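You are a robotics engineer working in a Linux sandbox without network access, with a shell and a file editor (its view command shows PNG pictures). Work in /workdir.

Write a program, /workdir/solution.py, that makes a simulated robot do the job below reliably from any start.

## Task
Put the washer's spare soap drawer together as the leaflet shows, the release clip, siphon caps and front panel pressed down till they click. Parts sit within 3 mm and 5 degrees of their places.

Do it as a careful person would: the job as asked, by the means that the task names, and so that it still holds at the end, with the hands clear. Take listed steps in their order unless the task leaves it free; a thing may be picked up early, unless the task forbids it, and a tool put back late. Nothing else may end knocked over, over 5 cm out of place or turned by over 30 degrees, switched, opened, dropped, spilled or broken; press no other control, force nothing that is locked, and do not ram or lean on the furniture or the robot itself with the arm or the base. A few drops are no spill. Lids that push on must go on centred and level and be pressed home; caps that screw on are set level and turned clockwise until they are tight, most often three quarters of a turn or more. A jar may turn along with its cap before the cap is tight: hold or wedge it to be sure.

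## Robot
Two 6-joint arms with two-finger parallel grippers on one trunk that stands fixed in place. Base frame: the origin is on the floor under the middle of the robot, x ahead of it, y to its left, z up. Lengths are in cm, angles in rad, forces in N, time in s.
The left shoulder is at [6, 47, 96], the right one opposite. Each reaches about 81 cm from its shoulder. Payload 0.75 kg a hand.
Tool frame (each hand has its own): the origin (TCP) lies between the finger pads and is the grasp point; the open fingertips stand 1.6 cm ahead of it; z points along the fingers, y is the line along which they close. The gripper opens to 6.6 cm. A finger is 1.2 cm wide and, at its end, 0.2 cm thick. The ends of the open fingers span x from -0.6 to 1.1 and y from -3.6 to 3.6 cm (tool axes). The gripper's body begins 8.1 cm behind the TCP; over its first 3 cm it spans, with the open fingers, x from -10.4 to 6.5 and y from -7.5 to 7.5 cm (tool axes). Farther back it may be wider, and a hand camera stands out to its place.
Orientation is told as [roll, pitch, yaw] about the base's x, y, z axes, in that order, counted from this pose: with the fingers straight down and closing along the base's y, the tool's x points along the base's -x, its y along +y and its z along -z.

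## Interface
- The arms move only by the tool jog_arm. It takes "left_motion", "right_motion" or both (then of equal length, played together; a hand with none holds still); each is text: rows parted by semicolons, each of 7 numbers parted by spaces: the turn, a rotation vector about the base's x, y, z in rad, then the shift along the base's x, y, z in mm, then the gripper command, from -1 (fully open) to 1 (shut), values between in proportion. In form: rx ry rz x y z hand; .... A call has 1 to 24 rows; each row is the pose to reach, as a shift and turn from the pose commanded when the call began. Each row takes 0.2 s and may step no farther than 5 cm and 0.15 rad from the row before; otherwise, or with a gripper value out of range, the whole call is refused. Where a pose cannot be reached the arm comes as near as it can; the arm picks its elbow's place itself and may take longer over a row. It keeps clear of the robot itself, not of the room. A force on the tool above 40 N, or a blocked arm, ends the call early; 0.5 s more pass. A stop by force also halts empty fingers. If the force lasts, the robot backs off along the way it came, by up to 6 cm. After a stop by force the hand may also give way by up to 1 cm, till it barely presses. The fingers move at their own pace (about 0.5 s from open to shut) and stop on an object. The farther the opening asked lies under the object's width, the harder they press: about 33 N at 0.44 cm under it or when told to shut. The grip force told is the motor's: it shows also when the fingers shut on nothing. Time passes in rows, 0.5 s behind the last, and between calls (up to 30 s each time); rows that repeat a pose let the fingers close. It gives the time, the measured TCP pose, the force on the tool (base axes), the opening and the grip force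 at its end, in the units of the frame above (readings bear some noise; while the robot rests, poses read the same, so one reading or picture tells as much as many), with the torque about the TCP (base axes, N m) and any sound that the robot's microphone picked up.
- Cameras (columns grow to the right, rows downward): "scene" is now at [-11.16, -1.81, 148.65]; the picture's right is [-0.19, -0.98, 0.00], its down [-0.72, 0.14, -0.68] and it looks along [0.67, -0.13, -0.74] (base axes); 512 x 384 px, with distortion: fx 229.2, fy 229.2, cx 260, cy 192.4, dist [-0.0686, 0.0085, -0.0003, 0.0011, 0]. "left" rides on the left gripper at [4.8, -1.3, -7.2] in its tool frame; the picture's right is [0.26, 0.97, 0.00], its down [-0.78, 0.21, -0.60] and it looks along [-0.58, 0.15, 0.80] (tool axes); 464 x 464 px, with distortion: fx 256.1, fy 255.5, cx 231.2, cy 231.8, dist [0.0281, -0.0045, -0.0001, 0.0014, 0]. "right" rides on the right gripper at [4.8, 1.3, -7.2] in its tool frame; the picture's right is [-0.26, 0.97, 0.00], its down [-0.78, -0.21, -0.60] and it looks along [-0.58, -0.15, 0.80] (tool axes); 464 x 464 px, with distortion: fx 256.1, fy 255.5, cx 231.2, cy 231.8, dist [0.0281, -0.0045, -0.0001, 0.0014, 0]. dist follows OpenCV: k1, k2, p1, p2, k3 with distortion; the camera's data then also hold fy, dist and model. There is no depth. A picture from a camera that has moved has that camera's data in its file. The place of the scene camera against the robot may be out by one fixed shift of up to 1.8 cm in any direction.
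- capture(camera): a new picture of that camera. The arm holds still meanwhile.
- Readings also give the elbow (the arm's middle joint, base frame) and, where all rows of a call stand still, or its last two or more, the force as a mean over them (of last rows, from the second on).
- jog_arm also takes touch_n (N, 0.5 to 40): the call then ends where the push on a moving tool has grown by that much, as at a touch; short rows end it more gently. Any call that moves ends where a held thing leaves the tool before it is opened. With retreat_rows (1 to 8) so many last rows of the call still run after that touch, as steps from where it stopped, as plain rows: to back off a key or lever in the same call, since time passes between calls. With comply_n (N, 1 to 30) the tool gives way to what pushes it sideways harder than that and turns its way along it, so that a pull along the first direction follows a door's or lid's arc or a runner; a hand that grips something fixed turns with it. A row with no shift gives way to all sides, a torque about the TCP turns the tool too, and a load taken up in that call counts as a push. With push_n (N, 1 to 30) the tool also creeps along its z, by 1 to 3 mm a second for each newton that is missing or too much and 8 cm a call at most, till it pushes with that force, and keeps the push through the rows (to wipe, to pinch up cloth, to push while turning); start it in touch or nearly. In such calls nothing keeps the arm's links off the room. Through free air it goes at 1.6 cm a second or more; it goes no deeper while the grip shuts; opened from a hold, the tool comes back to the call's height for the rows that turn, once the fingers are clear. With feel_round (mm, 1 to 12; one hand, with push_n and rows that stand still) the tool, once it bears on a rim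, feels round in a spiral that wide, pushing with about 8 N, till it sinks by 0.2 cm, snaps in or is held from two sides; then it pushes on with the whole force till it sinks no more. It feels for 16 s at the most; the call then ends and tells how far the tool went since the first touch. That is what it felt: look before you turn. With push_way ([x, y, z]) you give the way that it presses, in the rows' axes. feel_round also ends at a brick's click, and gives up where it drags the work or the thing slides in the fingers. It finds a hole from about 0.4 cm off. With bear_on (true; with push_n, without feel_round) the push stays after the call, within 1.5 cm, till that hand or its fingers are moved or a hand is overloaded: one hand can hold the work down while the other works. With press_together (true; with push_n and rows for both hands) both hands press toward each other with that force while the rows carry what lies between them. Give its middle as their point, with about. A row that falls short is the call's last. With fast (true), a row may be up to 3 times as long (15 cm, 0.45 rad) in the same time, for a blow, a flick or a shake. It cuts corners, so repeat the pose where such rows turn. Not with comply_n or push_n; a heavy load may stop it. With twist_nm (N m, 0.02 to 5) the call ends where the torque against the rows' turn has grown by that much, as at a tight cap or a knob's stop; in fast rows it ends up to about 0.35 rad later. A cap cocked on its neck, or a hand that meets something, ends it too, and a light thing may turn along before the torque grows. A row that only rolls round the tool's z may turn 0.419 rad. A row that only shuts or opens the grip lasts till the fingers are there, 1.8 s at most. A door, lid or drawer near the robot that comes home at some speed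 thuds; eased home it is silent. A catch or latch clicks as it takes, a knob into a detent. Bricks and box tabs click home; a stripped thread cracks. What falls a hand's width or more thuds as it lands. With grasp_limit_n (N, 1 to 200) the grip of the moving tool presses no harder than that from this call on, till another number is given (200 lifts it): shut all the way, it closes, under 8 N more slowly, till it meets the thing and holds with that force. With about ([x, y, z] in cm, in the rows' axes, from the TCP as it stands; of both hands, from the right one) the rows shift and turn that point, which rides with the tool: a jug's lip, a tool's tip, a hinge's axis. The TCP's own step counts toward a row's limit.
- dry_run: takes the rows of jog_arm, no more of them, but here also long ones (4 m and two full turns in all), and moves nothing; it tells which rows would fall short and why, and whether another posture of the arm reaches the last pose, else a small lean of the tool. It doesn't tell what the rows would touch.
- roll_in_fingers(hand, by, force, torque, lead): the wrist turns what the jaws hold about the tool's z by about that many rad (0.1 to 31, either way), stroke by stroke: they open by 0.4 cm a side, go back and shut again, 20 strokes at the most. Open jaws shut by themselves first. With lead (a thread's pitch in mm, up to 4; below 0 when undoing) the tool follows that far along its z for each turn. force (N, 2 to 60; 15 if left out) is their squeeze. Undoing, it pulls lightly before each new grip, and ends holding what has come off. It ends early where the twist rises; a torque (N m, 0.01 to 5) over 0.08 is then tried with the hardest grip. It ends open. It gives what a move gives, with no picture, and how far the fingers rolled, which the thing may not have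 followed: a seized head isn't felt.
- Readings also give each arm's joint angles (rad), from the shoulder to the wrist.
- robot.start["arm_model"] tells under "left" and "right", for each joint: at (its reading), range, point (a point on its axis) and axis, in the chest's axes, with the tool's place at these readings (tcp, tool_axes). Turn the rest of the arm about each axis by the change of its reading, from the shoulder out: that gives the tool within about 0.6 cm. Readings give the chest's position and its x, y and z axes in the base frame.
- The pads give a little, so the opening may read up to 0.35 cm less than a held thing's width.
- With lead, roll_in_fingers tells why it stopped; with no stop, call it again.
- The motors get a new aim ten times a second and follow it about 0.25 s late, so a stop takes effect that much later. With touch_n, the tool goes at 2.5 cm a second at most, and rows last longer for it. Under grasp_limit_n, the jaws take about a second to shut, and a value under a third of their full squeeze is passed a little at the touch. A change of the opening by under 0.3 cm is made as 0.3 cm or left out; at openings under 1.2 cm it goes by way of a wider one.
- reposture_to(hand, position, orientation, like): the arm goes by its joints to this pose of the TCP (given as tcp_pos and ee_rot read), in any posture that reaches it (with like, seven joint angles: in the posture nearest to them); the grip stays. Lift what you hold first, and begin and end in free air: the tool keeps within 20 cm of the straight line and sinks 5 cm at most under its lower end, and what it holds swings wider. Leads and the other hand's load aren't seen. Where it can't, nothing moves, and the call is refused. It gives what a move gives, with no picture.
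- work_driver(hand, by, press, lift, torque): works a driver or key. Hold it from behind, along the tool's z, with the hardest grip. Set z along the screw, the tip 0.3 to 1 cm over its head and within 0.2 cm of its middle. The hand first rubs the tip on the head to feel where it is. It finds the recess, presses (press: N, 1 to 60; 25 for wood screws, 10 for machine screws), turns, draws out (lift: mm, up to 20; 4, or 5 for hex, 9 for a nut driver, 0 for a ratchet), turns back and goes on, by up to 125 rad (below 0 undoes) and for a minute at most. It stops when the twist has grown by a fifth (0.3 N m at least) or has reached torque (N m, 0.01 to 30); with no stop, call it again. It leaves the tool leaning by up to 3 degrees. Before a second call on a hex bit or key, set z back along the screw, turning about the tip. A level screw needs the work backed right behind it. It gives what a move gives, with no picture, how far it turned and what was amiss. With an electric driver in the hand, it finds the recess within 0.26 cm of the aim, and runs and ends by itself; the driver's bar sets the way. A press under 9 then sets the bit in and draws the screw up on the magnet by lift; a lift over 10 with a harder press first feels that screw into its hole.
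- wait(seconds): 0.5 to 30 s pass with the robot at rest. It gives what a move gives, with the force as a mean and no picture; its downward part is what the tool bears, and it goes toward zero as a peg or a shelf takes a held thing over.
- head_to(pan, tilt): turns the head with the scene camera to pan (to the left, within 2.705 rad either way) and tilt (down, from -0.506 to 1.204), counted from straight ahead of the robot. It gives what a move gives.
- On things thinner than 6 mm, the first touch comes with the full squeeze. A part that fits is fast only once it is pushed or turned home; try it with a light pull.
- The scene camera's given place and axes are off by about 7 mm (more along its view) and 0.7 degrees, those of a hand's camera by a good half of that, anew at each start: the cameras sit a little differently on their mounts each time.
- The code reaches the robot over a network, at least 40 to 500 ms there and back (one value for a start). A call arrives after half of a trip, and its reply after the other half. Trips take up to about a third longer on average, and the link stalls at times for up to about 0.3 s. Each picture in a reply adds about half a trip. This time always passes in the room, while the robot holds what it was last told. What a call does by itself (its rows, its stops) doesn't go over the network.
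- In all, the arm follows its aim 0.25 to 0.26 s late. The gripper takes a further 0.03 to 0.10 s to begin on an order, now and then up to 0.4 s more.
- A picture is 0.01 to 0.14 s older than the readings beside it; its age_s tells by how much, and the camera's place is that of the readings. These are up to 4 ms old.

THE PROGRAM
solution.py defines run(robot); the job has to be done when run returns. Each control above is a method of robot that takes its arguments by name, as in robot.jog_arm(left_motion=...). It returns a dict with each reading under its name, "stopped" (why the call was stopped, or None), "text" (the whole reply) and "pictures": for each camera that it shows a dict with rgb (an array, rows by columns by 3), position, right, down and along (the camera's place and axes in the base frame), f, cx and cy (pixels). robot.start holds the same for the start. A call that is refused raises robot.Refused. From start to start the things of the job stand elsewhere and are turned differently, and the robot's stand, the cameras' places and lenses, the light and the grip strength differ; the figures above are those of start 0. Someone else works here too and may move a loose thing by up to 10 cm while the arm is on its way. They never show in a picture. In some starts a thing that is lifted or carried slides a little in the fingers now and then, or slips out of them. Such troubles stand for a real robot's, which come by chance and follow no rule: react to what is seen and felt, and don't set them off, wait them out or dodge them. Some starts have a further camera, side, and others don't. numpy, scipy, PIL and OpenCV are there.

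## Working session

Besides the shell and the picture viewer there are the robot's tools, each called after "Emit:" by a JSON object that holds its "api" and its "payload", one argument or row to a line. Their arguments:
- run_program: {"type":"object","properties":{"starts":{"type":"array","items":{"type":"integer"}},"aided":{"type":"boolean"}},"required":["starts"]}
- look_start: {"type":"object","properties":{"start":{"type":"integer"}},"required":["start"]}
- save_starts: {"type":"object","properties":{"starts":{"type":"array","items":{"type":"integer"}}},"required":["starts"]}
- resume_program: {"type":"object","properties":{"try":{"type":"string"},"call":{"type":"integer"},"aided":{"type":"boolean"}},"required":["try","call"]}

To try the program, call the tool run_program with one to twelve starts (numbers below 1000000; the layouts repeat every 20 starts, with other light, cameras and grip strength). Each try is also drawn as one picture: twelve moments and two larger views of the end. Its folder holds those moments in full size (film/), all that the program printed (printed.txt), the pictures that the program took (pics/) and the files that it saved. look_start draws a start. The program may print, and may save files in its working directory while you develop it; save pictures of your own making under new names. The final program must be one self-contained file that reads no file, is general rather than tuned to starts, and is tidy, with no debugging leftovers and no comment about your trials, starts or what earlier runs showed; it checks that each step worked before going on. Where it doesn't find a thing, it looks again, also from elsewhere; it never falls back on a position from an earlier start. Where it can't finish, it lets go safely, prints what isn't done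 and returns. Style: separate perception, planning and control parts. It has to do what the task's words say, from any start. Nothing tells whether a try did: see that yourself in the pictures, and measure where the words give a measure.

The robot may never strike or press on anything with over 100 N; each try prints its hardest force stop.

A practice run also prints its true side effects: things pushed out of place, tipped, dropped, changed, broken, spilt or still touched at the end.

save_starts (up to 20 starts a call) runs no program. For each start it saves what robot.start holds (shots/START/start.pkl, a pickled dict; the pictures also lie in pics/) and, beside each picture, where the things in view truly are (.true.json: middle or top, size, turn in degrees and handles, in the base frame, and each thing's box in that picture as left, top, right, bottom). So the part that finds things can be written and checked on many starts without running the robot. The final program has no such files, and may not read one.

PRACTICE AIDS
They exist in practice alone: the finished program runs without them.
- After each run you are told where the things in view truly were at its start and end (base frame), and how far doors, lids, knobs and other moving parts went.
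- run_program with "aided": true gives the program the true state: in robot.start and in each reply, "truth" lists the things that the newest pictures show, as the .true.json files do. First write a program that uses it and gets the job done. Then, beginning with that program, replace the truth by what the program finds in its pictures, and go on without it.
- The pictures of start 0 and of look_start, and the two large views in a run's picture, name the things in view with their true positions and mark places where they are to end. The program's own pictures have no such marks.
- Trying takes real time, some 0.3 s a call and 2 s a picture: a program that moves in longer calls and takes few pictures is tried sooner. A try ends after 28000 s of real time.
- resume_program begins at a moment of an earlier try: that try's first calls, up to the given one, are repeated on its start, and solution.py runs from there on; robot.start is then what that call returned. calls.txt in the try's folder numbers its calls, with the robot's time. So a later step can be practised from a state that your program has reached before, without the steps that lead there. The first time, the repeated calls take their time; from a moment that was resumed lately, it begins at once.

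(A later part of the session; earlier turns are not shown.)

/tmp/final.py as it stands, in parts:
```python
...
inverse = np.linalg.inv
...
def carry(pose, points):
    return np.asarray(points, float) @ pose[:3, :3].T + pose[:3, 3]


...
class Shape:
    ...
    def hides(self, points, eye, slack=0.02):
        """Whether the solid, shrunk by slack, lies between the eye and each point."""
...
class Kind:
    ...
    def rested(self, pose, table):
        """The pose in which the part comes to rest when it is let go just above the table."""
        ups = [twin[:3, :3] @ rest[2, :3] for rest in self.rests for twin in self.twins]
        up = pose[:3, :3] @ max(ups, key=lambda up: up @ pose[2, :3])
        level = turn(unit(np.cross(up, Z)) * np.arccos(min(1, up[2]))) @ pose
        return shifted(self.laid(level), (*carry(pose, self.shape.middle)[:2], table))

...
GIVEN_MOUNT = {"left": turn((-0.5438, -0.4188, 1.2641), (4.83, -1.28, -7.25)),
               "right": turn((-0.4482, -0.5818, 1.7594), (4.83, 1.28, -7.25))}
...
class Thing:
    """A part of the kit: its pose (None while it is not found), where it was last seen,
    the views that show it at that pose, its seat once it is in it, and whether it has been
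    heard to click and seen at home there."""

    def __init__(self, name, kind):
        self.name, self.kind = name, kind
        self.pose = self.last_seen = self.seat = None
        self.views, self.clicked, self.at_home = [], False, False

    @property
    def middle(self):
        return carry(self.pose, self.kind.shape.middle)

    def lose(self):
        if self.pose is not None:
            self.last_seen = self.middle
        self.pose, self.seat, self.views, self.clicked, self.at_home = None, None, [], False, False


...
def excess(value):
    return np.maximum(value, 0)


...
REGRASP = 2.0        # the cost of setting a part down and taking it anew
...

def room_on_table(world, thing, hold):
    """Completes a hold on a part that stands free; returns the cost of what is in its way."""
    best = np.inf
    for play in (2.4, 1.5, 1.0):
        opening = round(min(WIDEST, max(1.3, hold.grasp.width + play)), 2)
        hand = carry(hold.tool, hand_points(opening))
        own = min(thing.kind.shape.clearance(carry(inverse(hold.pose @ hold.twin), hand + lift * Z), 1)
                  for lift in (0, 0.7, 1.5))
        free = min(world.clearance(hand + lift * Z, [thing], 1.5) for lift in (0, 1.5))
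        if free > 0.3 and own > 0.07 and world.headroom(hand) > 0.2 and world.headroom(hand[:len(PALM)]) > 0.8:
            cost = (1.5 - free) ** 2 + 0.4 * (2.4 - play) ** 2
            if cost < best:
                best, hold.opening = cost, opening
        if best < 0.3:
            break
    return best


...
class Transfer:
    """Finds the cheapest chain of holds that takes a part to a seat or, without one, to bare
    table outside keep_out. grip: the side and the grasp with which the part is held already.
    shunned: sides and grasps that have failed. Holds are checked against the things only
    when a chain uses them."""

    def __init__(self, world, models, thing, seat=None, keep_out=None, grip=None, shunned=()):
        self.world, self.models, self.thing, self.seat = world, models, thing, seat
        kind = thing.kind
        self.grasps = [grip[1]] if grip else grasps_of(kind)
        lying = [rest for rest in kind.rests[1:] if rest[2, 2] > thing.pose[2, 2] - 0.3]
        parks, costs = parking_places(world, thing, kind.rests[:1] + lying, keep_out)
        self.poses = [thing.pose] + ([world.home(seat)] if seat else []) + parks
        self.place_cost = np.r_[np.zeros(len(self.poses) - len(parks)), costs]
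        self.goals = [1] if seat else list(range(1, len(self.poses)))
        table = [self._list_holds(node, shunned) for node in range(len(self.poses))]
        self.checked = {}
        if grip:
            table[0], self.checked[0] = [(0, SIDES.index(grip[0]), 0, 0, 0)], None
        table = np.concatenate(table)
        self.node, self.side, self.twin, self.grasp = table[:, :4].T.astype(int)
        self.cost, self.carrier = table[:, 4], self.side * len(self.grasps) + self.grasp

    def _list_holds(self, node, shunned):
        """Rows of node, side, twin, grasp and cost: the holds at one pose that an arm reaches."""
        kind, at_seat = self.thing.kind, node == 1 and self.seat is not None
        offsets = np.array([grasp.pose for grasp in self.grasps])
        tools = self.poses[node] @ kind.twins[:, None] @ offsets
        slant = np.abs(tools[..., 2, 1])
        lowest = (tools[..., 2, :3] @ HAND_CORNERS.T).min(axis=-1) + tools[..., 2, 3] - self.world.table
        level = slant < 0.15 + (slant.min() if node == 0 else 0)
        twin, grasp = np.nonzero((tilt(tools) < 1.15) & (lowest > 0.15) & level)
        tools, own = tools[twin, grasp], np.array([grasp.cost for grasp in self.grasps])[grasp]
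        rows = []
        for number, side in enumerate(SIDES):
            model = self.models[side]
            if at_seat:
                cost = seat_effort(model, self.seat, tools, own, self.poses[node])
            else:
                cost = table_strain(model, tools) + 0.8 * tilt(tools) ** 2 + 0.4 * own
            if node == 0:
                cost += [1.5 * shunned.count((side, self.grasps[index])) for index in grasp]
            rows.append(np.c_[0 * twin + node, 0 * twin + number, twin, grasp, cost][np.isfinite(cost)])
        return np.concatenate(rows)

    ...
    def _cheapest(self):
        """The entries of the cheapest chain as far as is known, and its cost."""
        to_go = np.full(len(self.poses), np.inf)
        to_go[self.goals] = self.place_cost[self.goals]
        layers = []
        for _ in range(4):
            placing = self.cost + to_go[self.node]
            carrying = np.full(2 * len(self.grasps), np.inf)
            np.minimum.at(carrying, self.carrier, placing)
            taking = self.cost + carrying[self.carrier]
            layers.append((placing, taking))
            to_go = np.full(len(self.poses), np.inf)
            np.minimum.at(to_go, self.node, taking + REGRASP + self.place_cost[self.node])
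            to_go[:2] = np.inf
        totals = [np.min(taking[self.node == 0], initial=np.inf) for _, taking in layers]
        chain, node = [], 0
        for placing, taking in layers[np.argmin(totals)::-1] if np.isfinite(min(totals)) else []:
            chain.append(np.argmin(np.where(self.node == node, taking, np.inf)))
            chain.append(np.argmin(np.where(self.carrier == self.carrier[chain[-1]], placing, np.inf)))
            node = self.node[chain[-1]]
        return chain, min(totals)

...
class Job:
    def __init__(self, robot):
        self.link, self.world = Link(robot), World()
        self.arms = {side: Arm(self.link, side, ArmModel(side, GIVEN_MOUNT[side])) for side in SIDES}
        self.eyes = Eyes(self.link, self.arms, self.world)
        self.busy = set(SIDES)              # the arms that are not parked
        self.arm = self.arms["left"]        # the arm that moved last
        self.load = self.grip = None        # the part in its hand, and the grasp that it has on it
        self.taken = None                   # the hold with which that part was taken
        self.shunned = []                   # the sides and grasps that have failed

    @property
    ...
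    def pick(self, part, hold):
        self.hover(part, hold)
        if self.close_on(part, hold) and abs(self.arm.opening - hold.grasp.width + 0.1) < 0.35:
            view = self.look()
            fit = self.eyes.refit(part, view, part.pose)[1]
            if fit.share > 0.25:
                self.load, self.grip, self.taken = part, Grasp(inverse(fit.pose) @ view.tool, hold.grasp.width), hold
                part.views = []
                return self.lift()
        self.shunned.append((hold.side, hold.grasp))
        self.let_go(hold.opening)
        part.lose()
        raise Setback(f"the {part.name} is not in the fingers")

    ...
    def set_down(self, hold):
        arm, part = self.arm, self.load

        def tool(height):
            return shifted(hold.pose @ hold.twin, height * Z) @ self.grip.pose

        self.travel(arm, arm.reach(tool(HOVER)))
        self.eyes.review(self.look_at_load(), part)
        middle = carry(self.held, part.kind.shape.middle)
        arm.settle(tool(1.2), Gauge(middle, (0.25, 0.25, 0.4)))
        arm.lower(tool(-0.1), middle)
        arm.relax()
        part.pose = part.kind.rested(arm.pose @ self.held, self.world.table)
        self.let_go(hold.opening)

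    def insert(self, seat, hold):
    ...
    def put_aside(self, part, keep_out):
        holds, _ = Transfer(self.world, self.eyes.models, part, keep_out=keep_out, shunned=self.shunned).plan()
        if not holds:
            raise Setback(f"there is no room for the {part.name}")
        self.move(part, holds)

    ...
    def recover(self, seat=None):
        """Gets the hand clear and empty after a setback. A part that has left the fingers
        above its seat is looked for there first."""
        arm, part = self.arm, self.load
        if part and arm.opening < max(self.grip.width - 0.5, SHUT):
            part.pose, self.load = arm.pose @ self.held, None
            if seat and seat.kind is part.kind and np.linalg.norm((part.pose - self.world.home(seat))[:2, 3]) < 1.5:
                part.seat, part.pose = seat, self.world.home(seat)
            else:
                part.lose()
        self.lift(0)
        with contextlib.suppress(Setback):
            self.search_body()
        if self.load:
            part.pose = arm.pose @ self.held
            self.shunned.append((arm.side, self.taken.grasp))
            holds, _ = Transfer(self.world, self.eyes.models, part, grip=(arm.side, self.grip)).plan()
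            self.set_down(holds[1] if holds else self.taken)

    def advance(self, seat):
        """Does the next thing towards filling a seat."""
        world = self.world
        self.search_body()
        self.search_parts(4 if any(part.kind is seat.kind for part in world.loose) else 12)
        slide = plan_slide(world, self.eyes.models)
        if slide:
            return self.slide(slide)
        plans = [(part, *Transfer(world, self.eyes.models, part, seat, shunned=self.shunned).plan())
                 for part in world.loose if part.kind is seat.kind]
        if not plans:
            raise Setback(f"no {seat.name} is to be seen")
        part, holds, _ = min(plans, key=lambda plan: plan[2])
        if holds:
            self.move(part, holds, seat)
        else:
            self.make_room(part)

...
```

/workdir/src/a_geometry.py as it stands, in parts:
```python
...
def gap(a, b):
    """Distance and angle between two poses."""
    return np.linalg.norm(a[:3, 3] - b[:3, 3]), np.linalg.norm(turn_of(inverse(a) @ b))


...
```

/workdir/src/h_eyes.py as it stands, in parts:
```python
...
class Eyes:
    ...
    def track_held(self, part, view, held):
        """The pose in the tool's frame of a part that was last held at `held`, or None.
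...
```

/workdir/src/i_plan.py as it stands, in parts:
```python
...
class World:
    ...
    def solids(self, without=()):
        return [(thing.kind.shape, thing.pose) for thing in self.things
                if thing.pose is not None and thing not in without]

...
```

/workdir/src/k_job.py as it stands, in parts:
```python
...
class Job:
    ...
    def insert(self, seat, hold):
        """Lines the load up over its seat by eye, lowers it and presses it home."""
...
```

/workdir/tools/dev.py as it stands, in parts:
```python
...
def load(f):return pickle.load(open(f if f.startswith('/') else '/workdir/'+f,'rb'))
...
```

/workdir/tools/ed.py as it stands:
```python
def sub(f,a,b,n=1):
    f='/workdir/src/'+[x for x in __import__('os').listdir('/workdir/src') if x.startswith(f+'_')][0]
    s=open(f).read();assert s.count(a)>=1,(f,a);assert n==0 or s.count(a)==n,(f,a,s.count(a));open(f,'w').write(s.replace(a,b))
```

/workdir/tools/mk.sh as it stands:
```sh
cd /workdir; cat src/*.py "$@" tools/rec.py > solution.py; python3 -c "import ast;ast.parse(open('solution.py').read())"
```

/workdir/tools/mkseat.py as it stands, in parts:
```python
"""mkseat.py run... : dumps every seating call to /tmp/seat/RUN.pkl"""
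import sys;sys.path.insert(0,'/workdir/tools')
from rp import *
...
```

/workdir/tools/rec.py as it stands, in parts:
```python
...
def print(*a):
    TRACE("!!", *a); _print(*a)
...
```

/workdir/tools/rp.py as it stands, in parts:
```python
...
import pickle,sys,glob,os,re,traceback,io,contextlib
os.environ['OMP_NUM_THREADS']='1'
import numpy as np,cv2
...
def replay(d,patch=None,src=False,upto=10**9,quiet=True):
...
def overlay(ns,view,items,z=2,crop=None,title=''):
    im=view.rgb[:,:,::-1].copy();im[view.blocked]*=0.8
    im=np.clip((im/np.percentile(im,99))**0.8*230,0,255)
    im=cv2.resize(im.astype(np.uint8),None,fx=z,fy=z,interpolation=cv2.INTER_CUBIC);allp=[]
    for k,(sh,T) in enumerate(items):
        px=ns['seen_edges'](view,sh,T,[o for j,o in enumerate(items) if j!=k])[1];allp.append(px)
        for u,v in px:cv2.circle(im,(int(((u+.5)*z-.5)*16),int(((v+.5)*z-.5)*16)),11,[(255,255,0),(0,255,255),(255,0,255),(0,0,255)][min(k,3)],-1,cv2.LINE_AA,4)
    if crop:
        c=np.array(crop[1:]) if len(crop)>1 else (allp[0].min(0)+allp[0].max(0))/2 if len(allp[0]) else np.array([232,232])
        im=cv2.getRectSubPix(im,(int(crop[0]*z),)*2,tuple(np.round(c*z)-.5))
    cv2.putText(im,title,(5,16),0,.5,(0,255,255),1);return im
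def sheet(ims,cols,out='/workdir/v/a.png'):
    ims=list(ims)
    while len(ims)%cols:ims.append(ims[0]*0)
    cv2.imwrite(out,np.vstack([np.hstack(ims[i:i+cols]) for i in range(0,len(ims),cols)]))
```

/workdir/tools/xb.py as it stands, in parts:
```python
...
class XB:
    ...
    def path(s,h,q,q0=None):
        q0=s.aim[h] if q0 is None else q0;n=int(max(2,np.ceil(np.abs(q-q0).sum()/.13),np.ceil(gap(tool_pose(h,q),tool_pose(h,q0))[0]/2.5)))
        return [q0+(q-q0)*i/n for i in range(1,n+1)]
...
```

View /workdir/v/a.png

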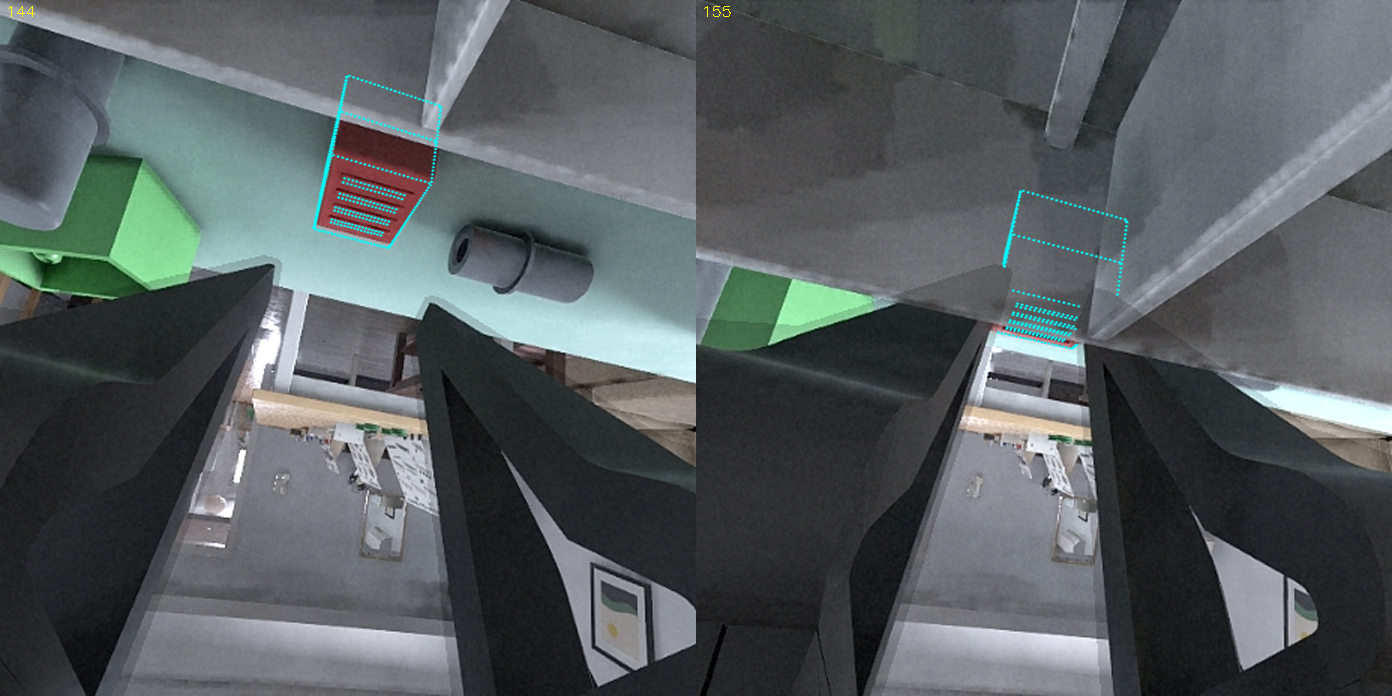

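```bash
cd /workdir && cat > /tmp/u6.py <<'E'
import sys;sys.path.insert(0,'/workdir/tools')
import os;os.environ['OMP_NUM_THREADS']='1'
from rp import *
def patch(ns):
    J=ns['Job'];l0=J.look_at_load;p0=J.pick;st={};inv=np.linalg.inv
    def pick(s,part,hold):
        p0(s,part,hold);st['h']=inv(hold.grasp.pose);st['n']=0
        miss=ns['carry'](s.held-st['h'],ns['carry'](hold.grasp.pose,ns['PINCH']));st['miss']=miss
    def look(s):
        v=l0(s)
        if st['n']<2:
            h=s.eyes.track_held(s.load,v,st['h']);st['n']+=1
            if h is None:print(s.load.name,'LOST',st['miss'])
            else:
                st['h']=h;d,a=s.load.kind.gap(h,s.held)
                if d>0.04 or a>0.015:print('  ',s.load.name[:10],st['n'],'miss',st['miss'],'-> %.2f cm %.1f deg'%(d,a*57.3))
                else:print('.',end='')
        return v
    J.pick=pick;J.look_at_load=look
for d in sys.argv[1:]:
    print(d);replay(d,patch)
E
(python3 /tmp/u6.py 025_start120 025_start147 025_start159 > /tmp/o1 & python3 /tmp/u6.py 025_start143 025_start151 024_start104 > /tmp/o2; wait); cat /tmp/o1 /tmp/o2; grep -B22 "taken 0.13" runs/02[2-5]*/trace.txt | grep -v "    \[" | cut -c1-150
```

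```text
025_start120
   detergent  1 miss [-0.18  0.   -0.04] -> 0.30 cm 1.1 deg
   detergent  2 miss [-0.18  0.   -0.04] -> 0.26 cm 1.1 deg
.   release cl 1 miss [-0.    0.03  0.01] -> 0.02 cm 1.0 deg
.....   siphon cap 1 miss [ 0.1   0.03 -0.04] -> 0.06 cm 0.1 deg
   siphon cap 2 miss [ 0.1   0.03 -0.04] -> 0.06 cm 0.1 deg
..   siphon cap 1 miss [-0.1  -0.02 -0.08] -> 0.04 cm 0.4 deg
.   front pane 1 miss [ 0.06 -0.02 -0.09] -> 0.10 cm 0.1 deg
   front pane 2 miss [ 0.06 -0.02 -0.09] -> 0.16 cm 0.2 deg
025_start147
   detergent  1 miss [-0.15 -0.04 -0.07] -> 0.09 cm 1.9 deg
   detergent  2 miss [-0.15 -0.04 -0.07] -> 0.07 cm 1.5 deg
..........   siphon cap 1 miss [-0.22 -0.02 -0.17] -> 0.28 cm 1.6 deg
...   front pane 1 miss [ 0.    0.01 -0.17] -> 0.17 cm 0.7 deg
   front pane 2 miss [ 0.    0.01 -0.17] -> 0.18 cm 0.7 deg
025_start159
...   release cl 1 miss [ 0.13  0.01 -0.08] -> 0.12 cm 2.7 deg
   release cl 2 miss [ 0.13  0.01 -0.08] -> 0.11 cm 3.2 deg
...   bleach ins 1 miss [-0.17  0.   -0.15] -> 0.12 cm 1.8 deg
   bleach ins 2 miss [-0.17  0.   -0.15] -> 0.12 cm 1.9 deg
   siphon cap 1 miss [0.02 0.02 0.13] -> 0.05 cm 0.1 deg
.   siphon cap 1 miss [-0.04 -0.01  0.03] -> 0.04 cm 0.6 deg
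   siphon cap 1 miss [ 0.11 -0.02 -0.05] -> 0.07 cm 0.2 deg
   siphon cap 2 miss [ 0.11 -0.02 -0.05] -> 0.05 cm 0.3 deg
.   front pane 1 miss [ 0.04 -0.01 -0.16] -> 0.19 cm 1.1 deg
   front pane 1 miss [-0.15  0.01 -0.16] -> 0.20 cm 1.1 deg
   front pane 2 miss [-0.15  0.01 -0.16] -> 0.21 cm 1.3 deg
025_start143
   detergent  1 miss [-0.05  0.05 -0.12] -> 0.06 cm 0.1 deg
.   release cl 1 miss [ 0.24  0.02 -0.17] -> 0.15 cm 1.7 deg
   release cl 1 miss [-0.24  0.01 -0.01] -> 0.10 cm 0.9 deg
   release cl 2 miss [-0.24  0.01 -0.01] -> 0.04 cm 0.7 deg
....   siphon cap 1 miss [-0.21 -0.04  0.19] -> 0.37 cm 0.9 deg
   siphon cap 2 miss [-0.21 -0.04  0.19] -> 0.32 cm 1.2 deg
..   front pane 1 miss [ 0.17 -0.09 -0.14] -> 0.28 cm 2.3 deg
   front pane 2 miss [ 0.17 -0.09 -0.14] -> 0.36 cm 2.6 deg
025_start151
.   detergent  1 miss [ 0.    0.01 -0.13] -> 0.06 cm 0.2 deg
.   release cl 1 miss [0.15 0.06 0.  ] -> 0.07 cm 0.3 deg
   release cl 1 miss [-0.01 -0.03  0.11] -> 0.04 cm 0.1 deg
.....   siphon cap 1 miss [-0.13  0.    0.03] -> 0.06 cm 0.5 deg
.   siphon cap 1 miss [-0.07 -0.01  0.14] -> 0.06 cm 0.4 deg
...024_start104
.....   softener i 1 miss [ 0.23  0.01 -0.11] -> 0.14 cm 1.2 deg
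......   siphon cap 1 miss [-0.24 -0.01 -0.03] -> 0.18 cm 2.9 deg
...   front pane 1 miss [-0.15 -0.    0.06] -> 0.14 cm 0.3 deg
   front pane 1 miss [ 0.08 -0.01 -0.18] -> 0.15 cm 0.1 deg
   front pane 2 miss [ 0.08 -0.01 -0.18] -> 0.15 cm 0.1 deg
runs/023_start106/trace.txt-  miss [-0.09 -0.07  0.12] [-0.26  0.49 -0.1 ]
runs/023_start106/trace.txt-  press 14 [ 0.    0.02 -0.05] [ 4.  -2.  16.1] 0.885
runs/023_start106/trace.txt-# 127 jog_arm snap None False
runs/023_start106/trace.txt-  press 24 [ 0.    0.07 -0.16] [-1.3 -0.1 25.8] 0.906
runs/023_start106/trace.txt-  clicked True drop 0.0
runs/023_start106/trace.txt-# 131 pic
runs/023_start106/trace.txt-  body 0.68 598 [-0.08  0.07 -0.03] [-0.01 -0.01 -0.01]
runs/023_start106/trace.txt-  fits [ 0.2   0.49 41.39  0.2   0.49 41.39]
runs/023_start106/trace.txt-  seating release clip [0.  0.  0.2] 0.8
runs/023_start106/trace.txt-softener insert [('l', 1, 4.3), ('l', 0, 4.3)] t 288.3
runs/023_start106/trace.txt-# 134 pic
runs/023_start106/trace.txt-  confirm 0.79 1.07 515 [ 0.   -0.03  0.02]
runs/023_start106/trace.txt-   settle 2 0.5
runs/023_start106/trace.txt-  grasp [ 0.02  0.12 -0.12] opening 4.17 4.3
runs/023_start106/trace.txt-# 145 pic
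runs/023_start106/trace.txt:  taken 0.13 [0.04 0.07 0.04]
```

```bash
cd /workdir && grep -A12 "taken 0.13" runs/023_start106/trace.txt | cut -c1-120; python3 - <<'E'
import sys;sys.path.insert(0,'/workdir/tools')
import os;os.environ['OMP_NUM_THREADS']='1'
from rp import *
ims=[]
def patch(ns):
    E=ns['Eyes'];r0=E.refit
    def refit(s,part,view,pose):
        i=ns['fake'].i
        if part.name=='softener insert' and i in(134,145):
            print(i,len(ns['seen_edges'](view,part.kind.shape,pose)[0]),len(ns['seen_edges'](view,part.kind.shape,pose,s.world.solids([part]))[0]),[(t['centre'],t['yaw']) for t in ns['fake'].log[i][2]['truth'] if 'softener' in t['name']])
            ims.append(overlay(ns,view,[(part.kind.shape,pose)],z=1.3,title=str(i)))
        return r0(s,part,view,pose)
    E.refit=refit
ns=replay('023_start106',patch,upto=147)
sheet(ims[:2],2)
E
```

```text
  taken 0.13 [0.04 0.07 0.04]
!! softener insert: the softener insert is not in the fingers
search ['softener insert'] [29.   -2.6  75.81]
# 149 pic
search ['softener insert'] [29.   -2.6  75.81]
# 152 pic
search ['softener insert'] [29.   -7.4  75.81]
# 157 pic
  found blue 0.72 0.99 [25.25  2.58 75.76]
softener insert [('l', 0, 0.3), ('l', 0, 0.3)] t 344.9
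# 161 pic
  confirm 0.73 0.98 488 [-0.04 -0.08 -0.01]
   settle 3 0.6
134 515 515 [([27.1, -2.7, 75.9], -158.0)]
145 459 459 [([25.0, 2.5, 75.9], -157.0)]
replay: End('end at 147')
```

View /workdir/v/a.png

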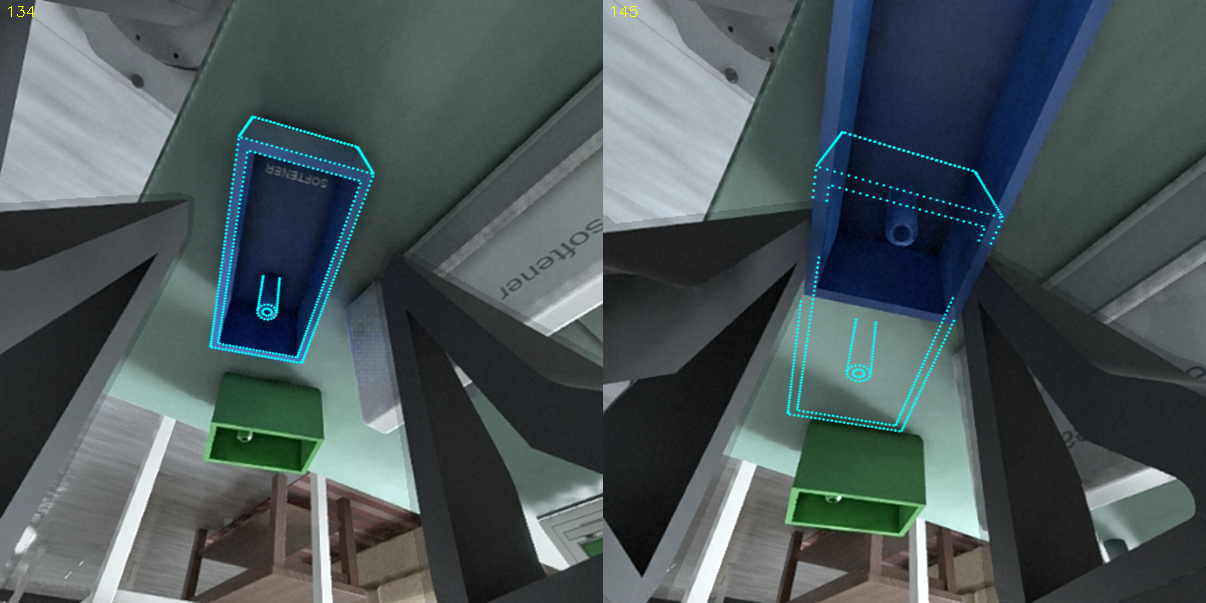

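```bash
cd /workdir && cp -r src src_025 && python3 - <<'E'
import sys;sys.path.insert(0,'/workdir/tools')
from ed import sub
sub('h','''    the views that show it at that pose, its seat once it is in it, and whether it has been
    heard to click and seen at home there."""''','''    the views that show it at that pose, its seat once it is in it, whether it has been heard
    to click and seen at home there, the holds that have failed on it, and how often it was set down."""''')
sub('h','''        self.views, self.clicked, self.at_home = [], False, False

    @property''','''        self.views, self.clicked, self.at_home = [], False, False
        self.failed_holds, self.set_downs = [], 0

    @property''')
sub('i','''def room_on_table(world, thing, hold):
    """Completes a hold on a part that stands free; returns the cost of what is in its way."""
''','''def hidden_share(world, thing, hold):
    """How much of a thing the others hide from the camera of the hand that holds it."""
    points, eye = carry(hold.pose, thing.kind.shape.points[::12]), (hold.tool @ GIVEN_MOUNT[hold.side])[:3, 3]
    return np.mean(np.any([shape.hides(carry(inverse(pose), points), carry(inverse(pose), eye))
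                           for shape, pose in world.solids([thing])], axis=0))


def room_on_table(world, thing, hold):
    """Completes a hold on a part that stands free; returns the cost of what is in its way."""
''')
sub('i','''        if best < 0.3:
            break
    return best
''','''        if best < 0.3:
            break
    return best + 6 * excess(hidden_share(world, thing, hold) - 0.4)
''')
sub('i','''    shunned: sides and grasps that have failed. Holds are checked against the things only
    when a chain uses them."""

    def __init__(self, world, models, thing, seat=None, keep_out=None, grip=None, shunned=()):''',
'''    Holds are checked against the things only when a chain uses them."""

    def __init__(self, world, models, thing, seat=None, keep_out=None, grip=None):''')
sub('i','''        table = [self._list_holds(node, shunned) for node''','''        self.regrasp = REGRASP + excess(thing.set_downs - 2)
        self.mistrust = np.array([sum(1.3 * np.exp(-2 * np.sum((grasp.pose - failed.grasp.pose) ** 2))
                                      for failed in thing.failed_holds if failed.side == side)
                                  for side in SIDES for grasp in self.grasps])
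        table = [self._list_holds(node) for node''')
sub('i','def _list_holds(self, node, shunned):','def _list_holds(self, node):')
sub('i','''            if node == 0:
                cost += [1.5 * shunned.count((side, self.grasps[index])) for index in grasp]
''','')
sub('i','taking = self.cost + carrying[self.carrier]','taking = self.cost + (carrying + self.mistrust)[self.carrier]')
sub('i','taking + REGRASP + self.place_cost','taking + self.regrasp + self.place_cost')
sub('k','''        self.shunned = []                   # the sides and grasps that have failed
''','')
sub('k','self.shunned.append((hold.side, hold.grasp))','part.failed_holds.append(hold)')
sub('k','self.shunned.append((arm.side, self.taken.grasp))','part.failed_holds.append(self.taken)')
sub('k',', keep_out=keep_out, shunned=self.shunned)',', keep_out=keep_out)')
sub('k',', part, seat, shunned=self.shunned)',', part, seat)')
sub('k','''            if fit.share > 0.25:
                self.load''','''            if fit.share > 0.25 or fit.shown < 30:      # a hidden part is seen once it is lifted
                self.load''')
sub('k','''        part.pose = part.kind.rested(arm.pose @ self.held, self.world.table)
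''','''        part.pose = part.kind.rested(arm.pose @ self.held, self.world.table)
        part.set_downs += 1
''')
E
grep -n shunned src/*.py tools/*.py; python3 tools/final.py /tmp/final.py; cat tools/plansim.py
```

```text
2314 lines; over 120: 0 over 130: 0
exec(open('/workdir/tools/sv.py').read())
class G:
    leaflet=66
    def __init__(s,y):s.y=y
    def room(s,p):return np.minimum.reduce([p[...,0]-21,s.leaflet-p[...,0],p[...,1]-s.y+28,s.y+26-p[...,1]])
    def clearance(s,p):return np.hypot(np.maximum(s.y+26-p[:,1],0),np.maximum(p[:,2]-78.8,0)).min()
def true_world(n):
    w=true_things(n)
    D=[t for f in sorted(glob.glob(f'/workdir/shots/{n}/pics/*.true.json')) for t in json.load(open(f))['things']]
    y=min(t['centre'][1] for t in D if 'box' in t['name'] or 'tin' in t['name'])
    w.ground=G(y-3.5-26);w.ground.leaflet=max(66,w.body.pose[0,3]+13);return w
def desc(ch):return '['+' '.join(f'{h.side[0]}{np.degrees(tilt(h.tool)):.0f}' for h in ch)+(f' w{ch[-1].grasp.width:.1f} d{ch[-1].drop}' if ch else '')+']'
def simulate(w,M,brief=False):
    s='';ok=True
    def park(b,ko):
        ch,c=Transfer(w,M,b,keep_out=ko).plan()
        if ch:b.pose=ch[-1].pose
        return f' aside {b.name[:4]}'+desc(ch),bool(ch)
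    def doslide(sl):
        if sl.blockers:return park(sl.blockers[0],sl.distance)
        d=(sl.poses[-1]-sl.poses[0])[:2,3];t=f' SLIDE {sl.thing.name[:4]} {d} {np.degrees(turn_of(sl.poses[-1]@inverse(sl.poses[0]))[2]):.0f} {desc([sl.hold])}'
        w.move(sl.thing,sl.poses[-1]);return t,True
    for seat in SEATS:
        for it in range(12):
            sl=plan_slide(w,M)
            if sl:t,ok=doslide(sl)
            else:
                part,ch,c=min([(p,*Transfer(w,M,p,seat).plan()) for p in w.loose if p.kind is seat.kind],key=lambda p:p[2])
                if ch:
                    if not brief:s+=f' {seat.name[:4]} {c:.1f}{desc(ch)};'
                    part.pose=w.home(seat);part.seat=seat;break
                hand=room_wanted(w,M,part);t,ok=f' NOHOLD {part.name} {part.middle} {part.pose[2,2]:.0f} body {w.body.middle}',False
                o=[] if hand is None else [o for o in w.loose if o is not part and o.kind.shape.clearance(carry(inverse(o.pose),hand),2)<1]
                if o:t,ok=park(o[0],lambda p:np.linalg.norm(p-part.middle[:2],axis=-1)-9)
                else:
                    sl=(plan_slide(w,M,hand) if hand is not None and w.clearance(hand,[part])<1 else None) or plan_drag(w,M,part)
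                    if sl:t,ok=doslide(sl)
                t=' ROOM'+t
            s+=t
            if not ok:return s+' FAIL'
        else:return s+' LOOP FAIL'
    return s
def teleport(w,rng,lay=False):
    for k in range(500):
        if k%50==0:t=w.things[rng.integers(8)] if not lay else w.parts[rng.integers(7)]
        a=rng.uniform(0,6.3);d=rng.uniform(3,10);m=t.middle
        P=turn(Z*rng.uniform(-.4,.4),m+(d*np.cos(a),d*np.sin(a),0))@frame(-m)@t.pose
        if lay:P=shifted(turn(Z*rng.uniform(0,6.3))@t.kind.rests[rng.integers(1,len(t.kind.rests))],(*carry(P,t.kind.shape.middle)[:2],74))
        if w.room(carry(P,t.kind.skin)[:,:2],[t]).min()>1 and min(np.linalg.norm(carry(P,t.kind.shape.middle)-SHOULDER[h]) for h in SIDES)<77:
            w.move(t,P);return f'{t.name[:8]}->{t.middle[:2]} up{P[2,:3].round()}'
if __name__=='__main__':
    M={h:ArmModel(h,GIVEN_MOUNT[h]) for h in SIDES}
    for n in map(int,sys.argv[1:]):
        t=time.time();w=true_world(n%20);note=teleport(w,np.random.default_rng(n),n>=1000) if n>=20 else ''
        s=simulate(w,M,n>=20);print(n,note,s,f'{time.time()-t:.0f}s',flush=True)
```

```bash
cd /workdir && export OMP_NUM_THREADS=1; (python3 tools/plansim.py 0 1 2 3 4 5 6 7 8 9 > /tmp/o1 & python3 tools/plansim.py 10 11 12 13 14 15 16 17 18 19 > /tmp/o2; wait); cat /tmp/o1 /tmp/o2 | cut -c1-330; sh tools/mk.sh
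```

```text
0   dete 0.1[l10 l10 w1.4 d0.0]; rele 7.6[r20 r20 l30 l30 w2.4 d0.0]; soft 0.6[l0 l0 w4.3 d0.75]; blea 2.0[r10 r10 w4.3 d1.5]; soft 0.4[l20 l20 w1.8 d0.0]; blea 5.8[r10 r10 r30 r60 r10 r10 w1.8 d0.0]; fron 0.1[l0 l0 w1.4 d0.0]; 19s
1   SLIDE draw [0.  4.5] -12 [l10 w0.3 d0.0] dete 0.0[l0 l0 w1.4 d0.0]; rele 3.1[r20 r20 l20 l20 w3.2 d0.0]; soft 1.6[l20 l20 w4.3 d1.0]; blea 2.8[l30 l30 w0.3 d0.5]; soft 3.9[r30 r60 l10 l10 w1.8 d0.0]; blea 4.5[r30 r60 l30 l30 w1.8 d0.0]; fron 5.0[l45 l50 l20 l20 w1.4 d0.0]; 15s
2   dete 1.5[l20 l20 w3.2 d0.0]; rele 4.0[r10 r10 l30 l30 w3.2 d0.0]; soft 0.6[l0 l0 w4.3 d0.75]; blea 2.5[l10 l10 w0.3 d1.75]; soft 0.8[r30 r30 w1.8 d0.0]; blea 5.6[r0 r0 r30 r60 w1.8 d0.0]; fron 0.1[l0 l0 w1.4 d0.0]; 13s
3   dete 0.1[l10 l10 w1.4 d0.0]; rele 4.7[r20 r20 l30 l30 w2.4 d0.0]; soft 0.5[l0 l0 w4.3 d0.75]; blea 2.2[l10 l10 w4.3 d1.5]; soft 0.9[r30 r30 w1.8 d0.0]; blea 0.4[r20 r20 w1.8 d0.0]; fron 0.0[l0 l0 w1.4 d0.0]; 2s
4   dete 1.1[l30 l30 w1.4 d0.0]; rele 0.7[r20 r20 w3.2 d0.0]; SLIDE draw [-3.  0.] 24 [l20 w0.3 d0.0] soft 2.5[l10 l10 w0.3 d0.5]; blea 5.2[r0 r0 l20 l20 w0.3 d0.5]; soft 0.5[r20 r20 w1.8 d0.0]; blea 7.3[r0 r0 r30 r60 r30 r30 w1.8 d0.0]; fron 4.0[r0 r0 l30 l30 w1.4 d0.0]; 23s
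5   dete 0.4[l10 l10 w1.4 d0.0]; rele 5.9[r20 r20 l40 l40 w2.4 d0.0]; soft 0.6[l10 l10 w4.3 d0.75]; blea 2.6[r10 r10 w0.3 d1.75]; soft 0.2[l10 l10 w1.8 d0.0]; blea 0.4[r20 r20 w1.8 d0.0]; fron 0.1[l0 l0 w1.4 d0.0]; 3s
6   dete 0.0[l0 l0 w1.4 d0.0]; rele 4.0[r20 r20 l20 l20 w2.4 d0.0]; soft 2.1[l0 l0 w0.3 d0.5]; blea 2.8[r20 r20 w4.3 d1.5]; soft 2.5[r40 r40 w1.8 d0.0]; blea 5.7[r0 r0 r30 r60 l10 l10 w1.8 d0.0]; fron 0.3[l10 l10 w1.4 d0.0]; 12s
7   dete 0.6[l20 l20 w1.4 d0.0]; rele 13.9[r30 r30 l0 l0 l50 l50 w2.4 d0.0]; soft 0.8[l10 l10 w4.3 d0.75]; blea 1.9[r0 r0 w4.3 d1.5]; soft 0.5[r20 r20 w1.8 d0.0]; blea 5.5[r0 r0 r30 r60 r10 r10 w1.8 d0.0]; fron 0.2[r10 r10 w1.4 d0.0]; 14s
8   aside fron[r5 r5 w1.9 d0.0] SLIDE draw [-12.    4.5] 0 [l20 w0.3 d0.0] dete 0.6[l0 l0 w1.4 d0.0]; rele 7.2[r10 r10 l20 l20 w2.4 d0.0]; soft 0.7[l10 l10 w4.3 d0.75]; blea 1.9[r10 r10 w0.3 d0.5]; soft 0.5[r20 r20 w1.8 d0.0]; blea 0.1[r10 r10 w1.8 d0.0]; fron 4.7[r45 r50 r20 r20 w1.4 d0.0]; 28s
9   dete 3.4[l30 l30 w3.2 d0.0]; rele 1.6[r30 r30 w3.2 d0.0]; soft 1.6[l0 l0 w4.3 d0.25]; blea 1.9[l0 l0 w0.3 d0.5]; soft 1.1[l30 l30 w1.8 d0.0]; blea 2.1[r40 r40 w1.8 d0.0]; fron 0.0[l0 l0 w1.4 d0.0]; 2s
10   aside siph[r0 r0 w1.8 d0.0] SLIDE draw [-1.5 -3. ] 12 [r20 w0.3 d0.0] dete 1.2[l30 l30 w1.4 d0.0]; rele 5.8[r20 r20 r40 r40 w2.4 d0.0]; soft 4.6[l10 l10 r10 r10 w4.3 d0.25]; blea 1.7[r0 r0 w4.3 d1.5]; soft 0.2[r10 r10 w1.8 d0.0]; blea 0.0[r0 r0 w1.8 d0.0]; fron 0.1[r10 r10 w1.4 d0.0]; 40s
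11   dete 5.1[l0 l0 r40 r40 w1.4 d0.0]; rele 4.0[r10 r10 r20 r20 w3.2 d0.0]; soft 1.4[l20 l20 w4.3 d0.5]; blea 3.4[r30 r30 w0.3 d0.5]; soft 1.6[r30 r30 w1.8 d0.0]; blea 0.9[r30 r30 w1.8 d0.0]; fron 0.8[l10 l10 w1.4 d0.0]; 3s
12   dete 0.0[l0 l0 w1.4 d0.0]; rele 5.9[r30 r30 l30 l30 w3.2 d0.0]; soft 0.5[l0 l0 w4.3 d0.75]; blea 2.7[l10 l10 w0.3 d1.75]; soft 1.9[l40 l40 w1.8 d0.0]; blea 5.6[r0 r0 r30 r60 l10 l10 w1.8 d0.0]; fron 0.1[l0 l0 w1.4 d0.0]; 10s
13   dete 0.5[l20 l20 w1.4 d0.0]; rele 12.0[r10 r10 l0 l0 l50 l50 w2.4 d0.0]; soft 2.5[l10 l10 w0.3 d1.75]; blea 2.0[r10 r10 w0.3 d0.5]; soft 0.6[r20 r20 w1.8 d0.0]; blea 0.1[r10 r10 w1.8 d0.0]; fron 0.1[l0 l0 w1.4 d0.0]; 5s
14   dete 1.6[l20 l20 w3.2 d0.0]; rele 4.2[r10 r10 r30 r30 w3.2 d0.0]; soft 0.8[l10 l10 w4.3 d0.75]; blea 1.8[r0 r0 w0.3 d0.5]; soft 0.3[r10 r10 w1.8 d0.0]; blea 0.0[r0 r0 w1.8 d0.0]; fron 0.3[r10 r10 w1.4 d0.0]; 4s
15   dete 0.0[l0 l0 w1.4 d0.0]; ROOM SLIDE draw [0. 6.] 0 [l0 w0.3 d0.0] rele 2.2[l40 l40 w3.2 d0.0]; soft 0.9[l10 l10 w4.3 d0.75]; blea 1.9[l10 l10 w0.3 d0.5]; soft 0.1[l10 l10 w1.8 d0.0]; blea 6.4[l30 l30 r30 r60 l10 l10 w1.8 d0.0]; fron 4.6[l35 l60 l0 l0 w1.4 d0.0]; 16s
16   dete 0.1[l10 l10 w1.4 d0.0]; rele 5.7[r10 r10 l20 l20 w2.4 d0.0]; soft 0.5[l0 l0 w4.3 d0.75]; blea 2.2[r20 r20 w0.3 d0.5]; soft 0.9[r30 r30 w1.8 d0.0]; blea 0.3[r10 r10 w1.8 d0.0]; fron 0.0[l0 l0 w1.4 d0.0]; 3s
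17   SLIDE draw [-3.  0.] -12 [r10 w0.3 d0.0] dete 3.8[l10 l10 r30 r30 w1.4 d0.0]; rele 1.5[r30 r30 w3.2 d0.0]; soft 1.6[l20 l20 w4.3 d1.0]; blea 1.7[r0 r0 w4.3 d1.5]; soft 0.1[r10 r10 w1.8 d0.0]; blea 0.0[r0 r0 w1.8 d0.0]; fron 5.8[r45 r50 r0 r0 w1.4 d0.0]; 14s
18   SLIDE draw [-3.  -1.5] -24 [l20 w0.3 d0.0] dete 4.5[l40 l40 w3.2 d0.0]; rele 1.5[r30 r30 w3.2 d0.0]; soft 2.1[l10 l10 w4.3 d0.25]; blea 1.9[r10 r10 w0.3 d0.5]; soft 0.7[r20 r20 w1.8 d0.0]; blea 0.1[r10 r10 w1.8 d0.0]; fron 7.1[l5 l5 l45 l50 l0 l0 w1.4 d0.0]; 15s
19   dete 0.0[l0 l0 w1.4 d0.0]; rele 4.8[r20 r20 l30 l30 w2.4 d0.0]; soft 1.6[l20 l20 w4.3 d1.0]; blea 5.8[r0 r0 l30 l30 w0.3 d0.5]; soft 1.2[l20 l20 w1.8 d0.0]; blea 6.4[r0 r0 r30 r60 w1.8 d0.0]; fron 6.2[l45 l50 r20 r20 w1.4 d0.0]; 10s
```

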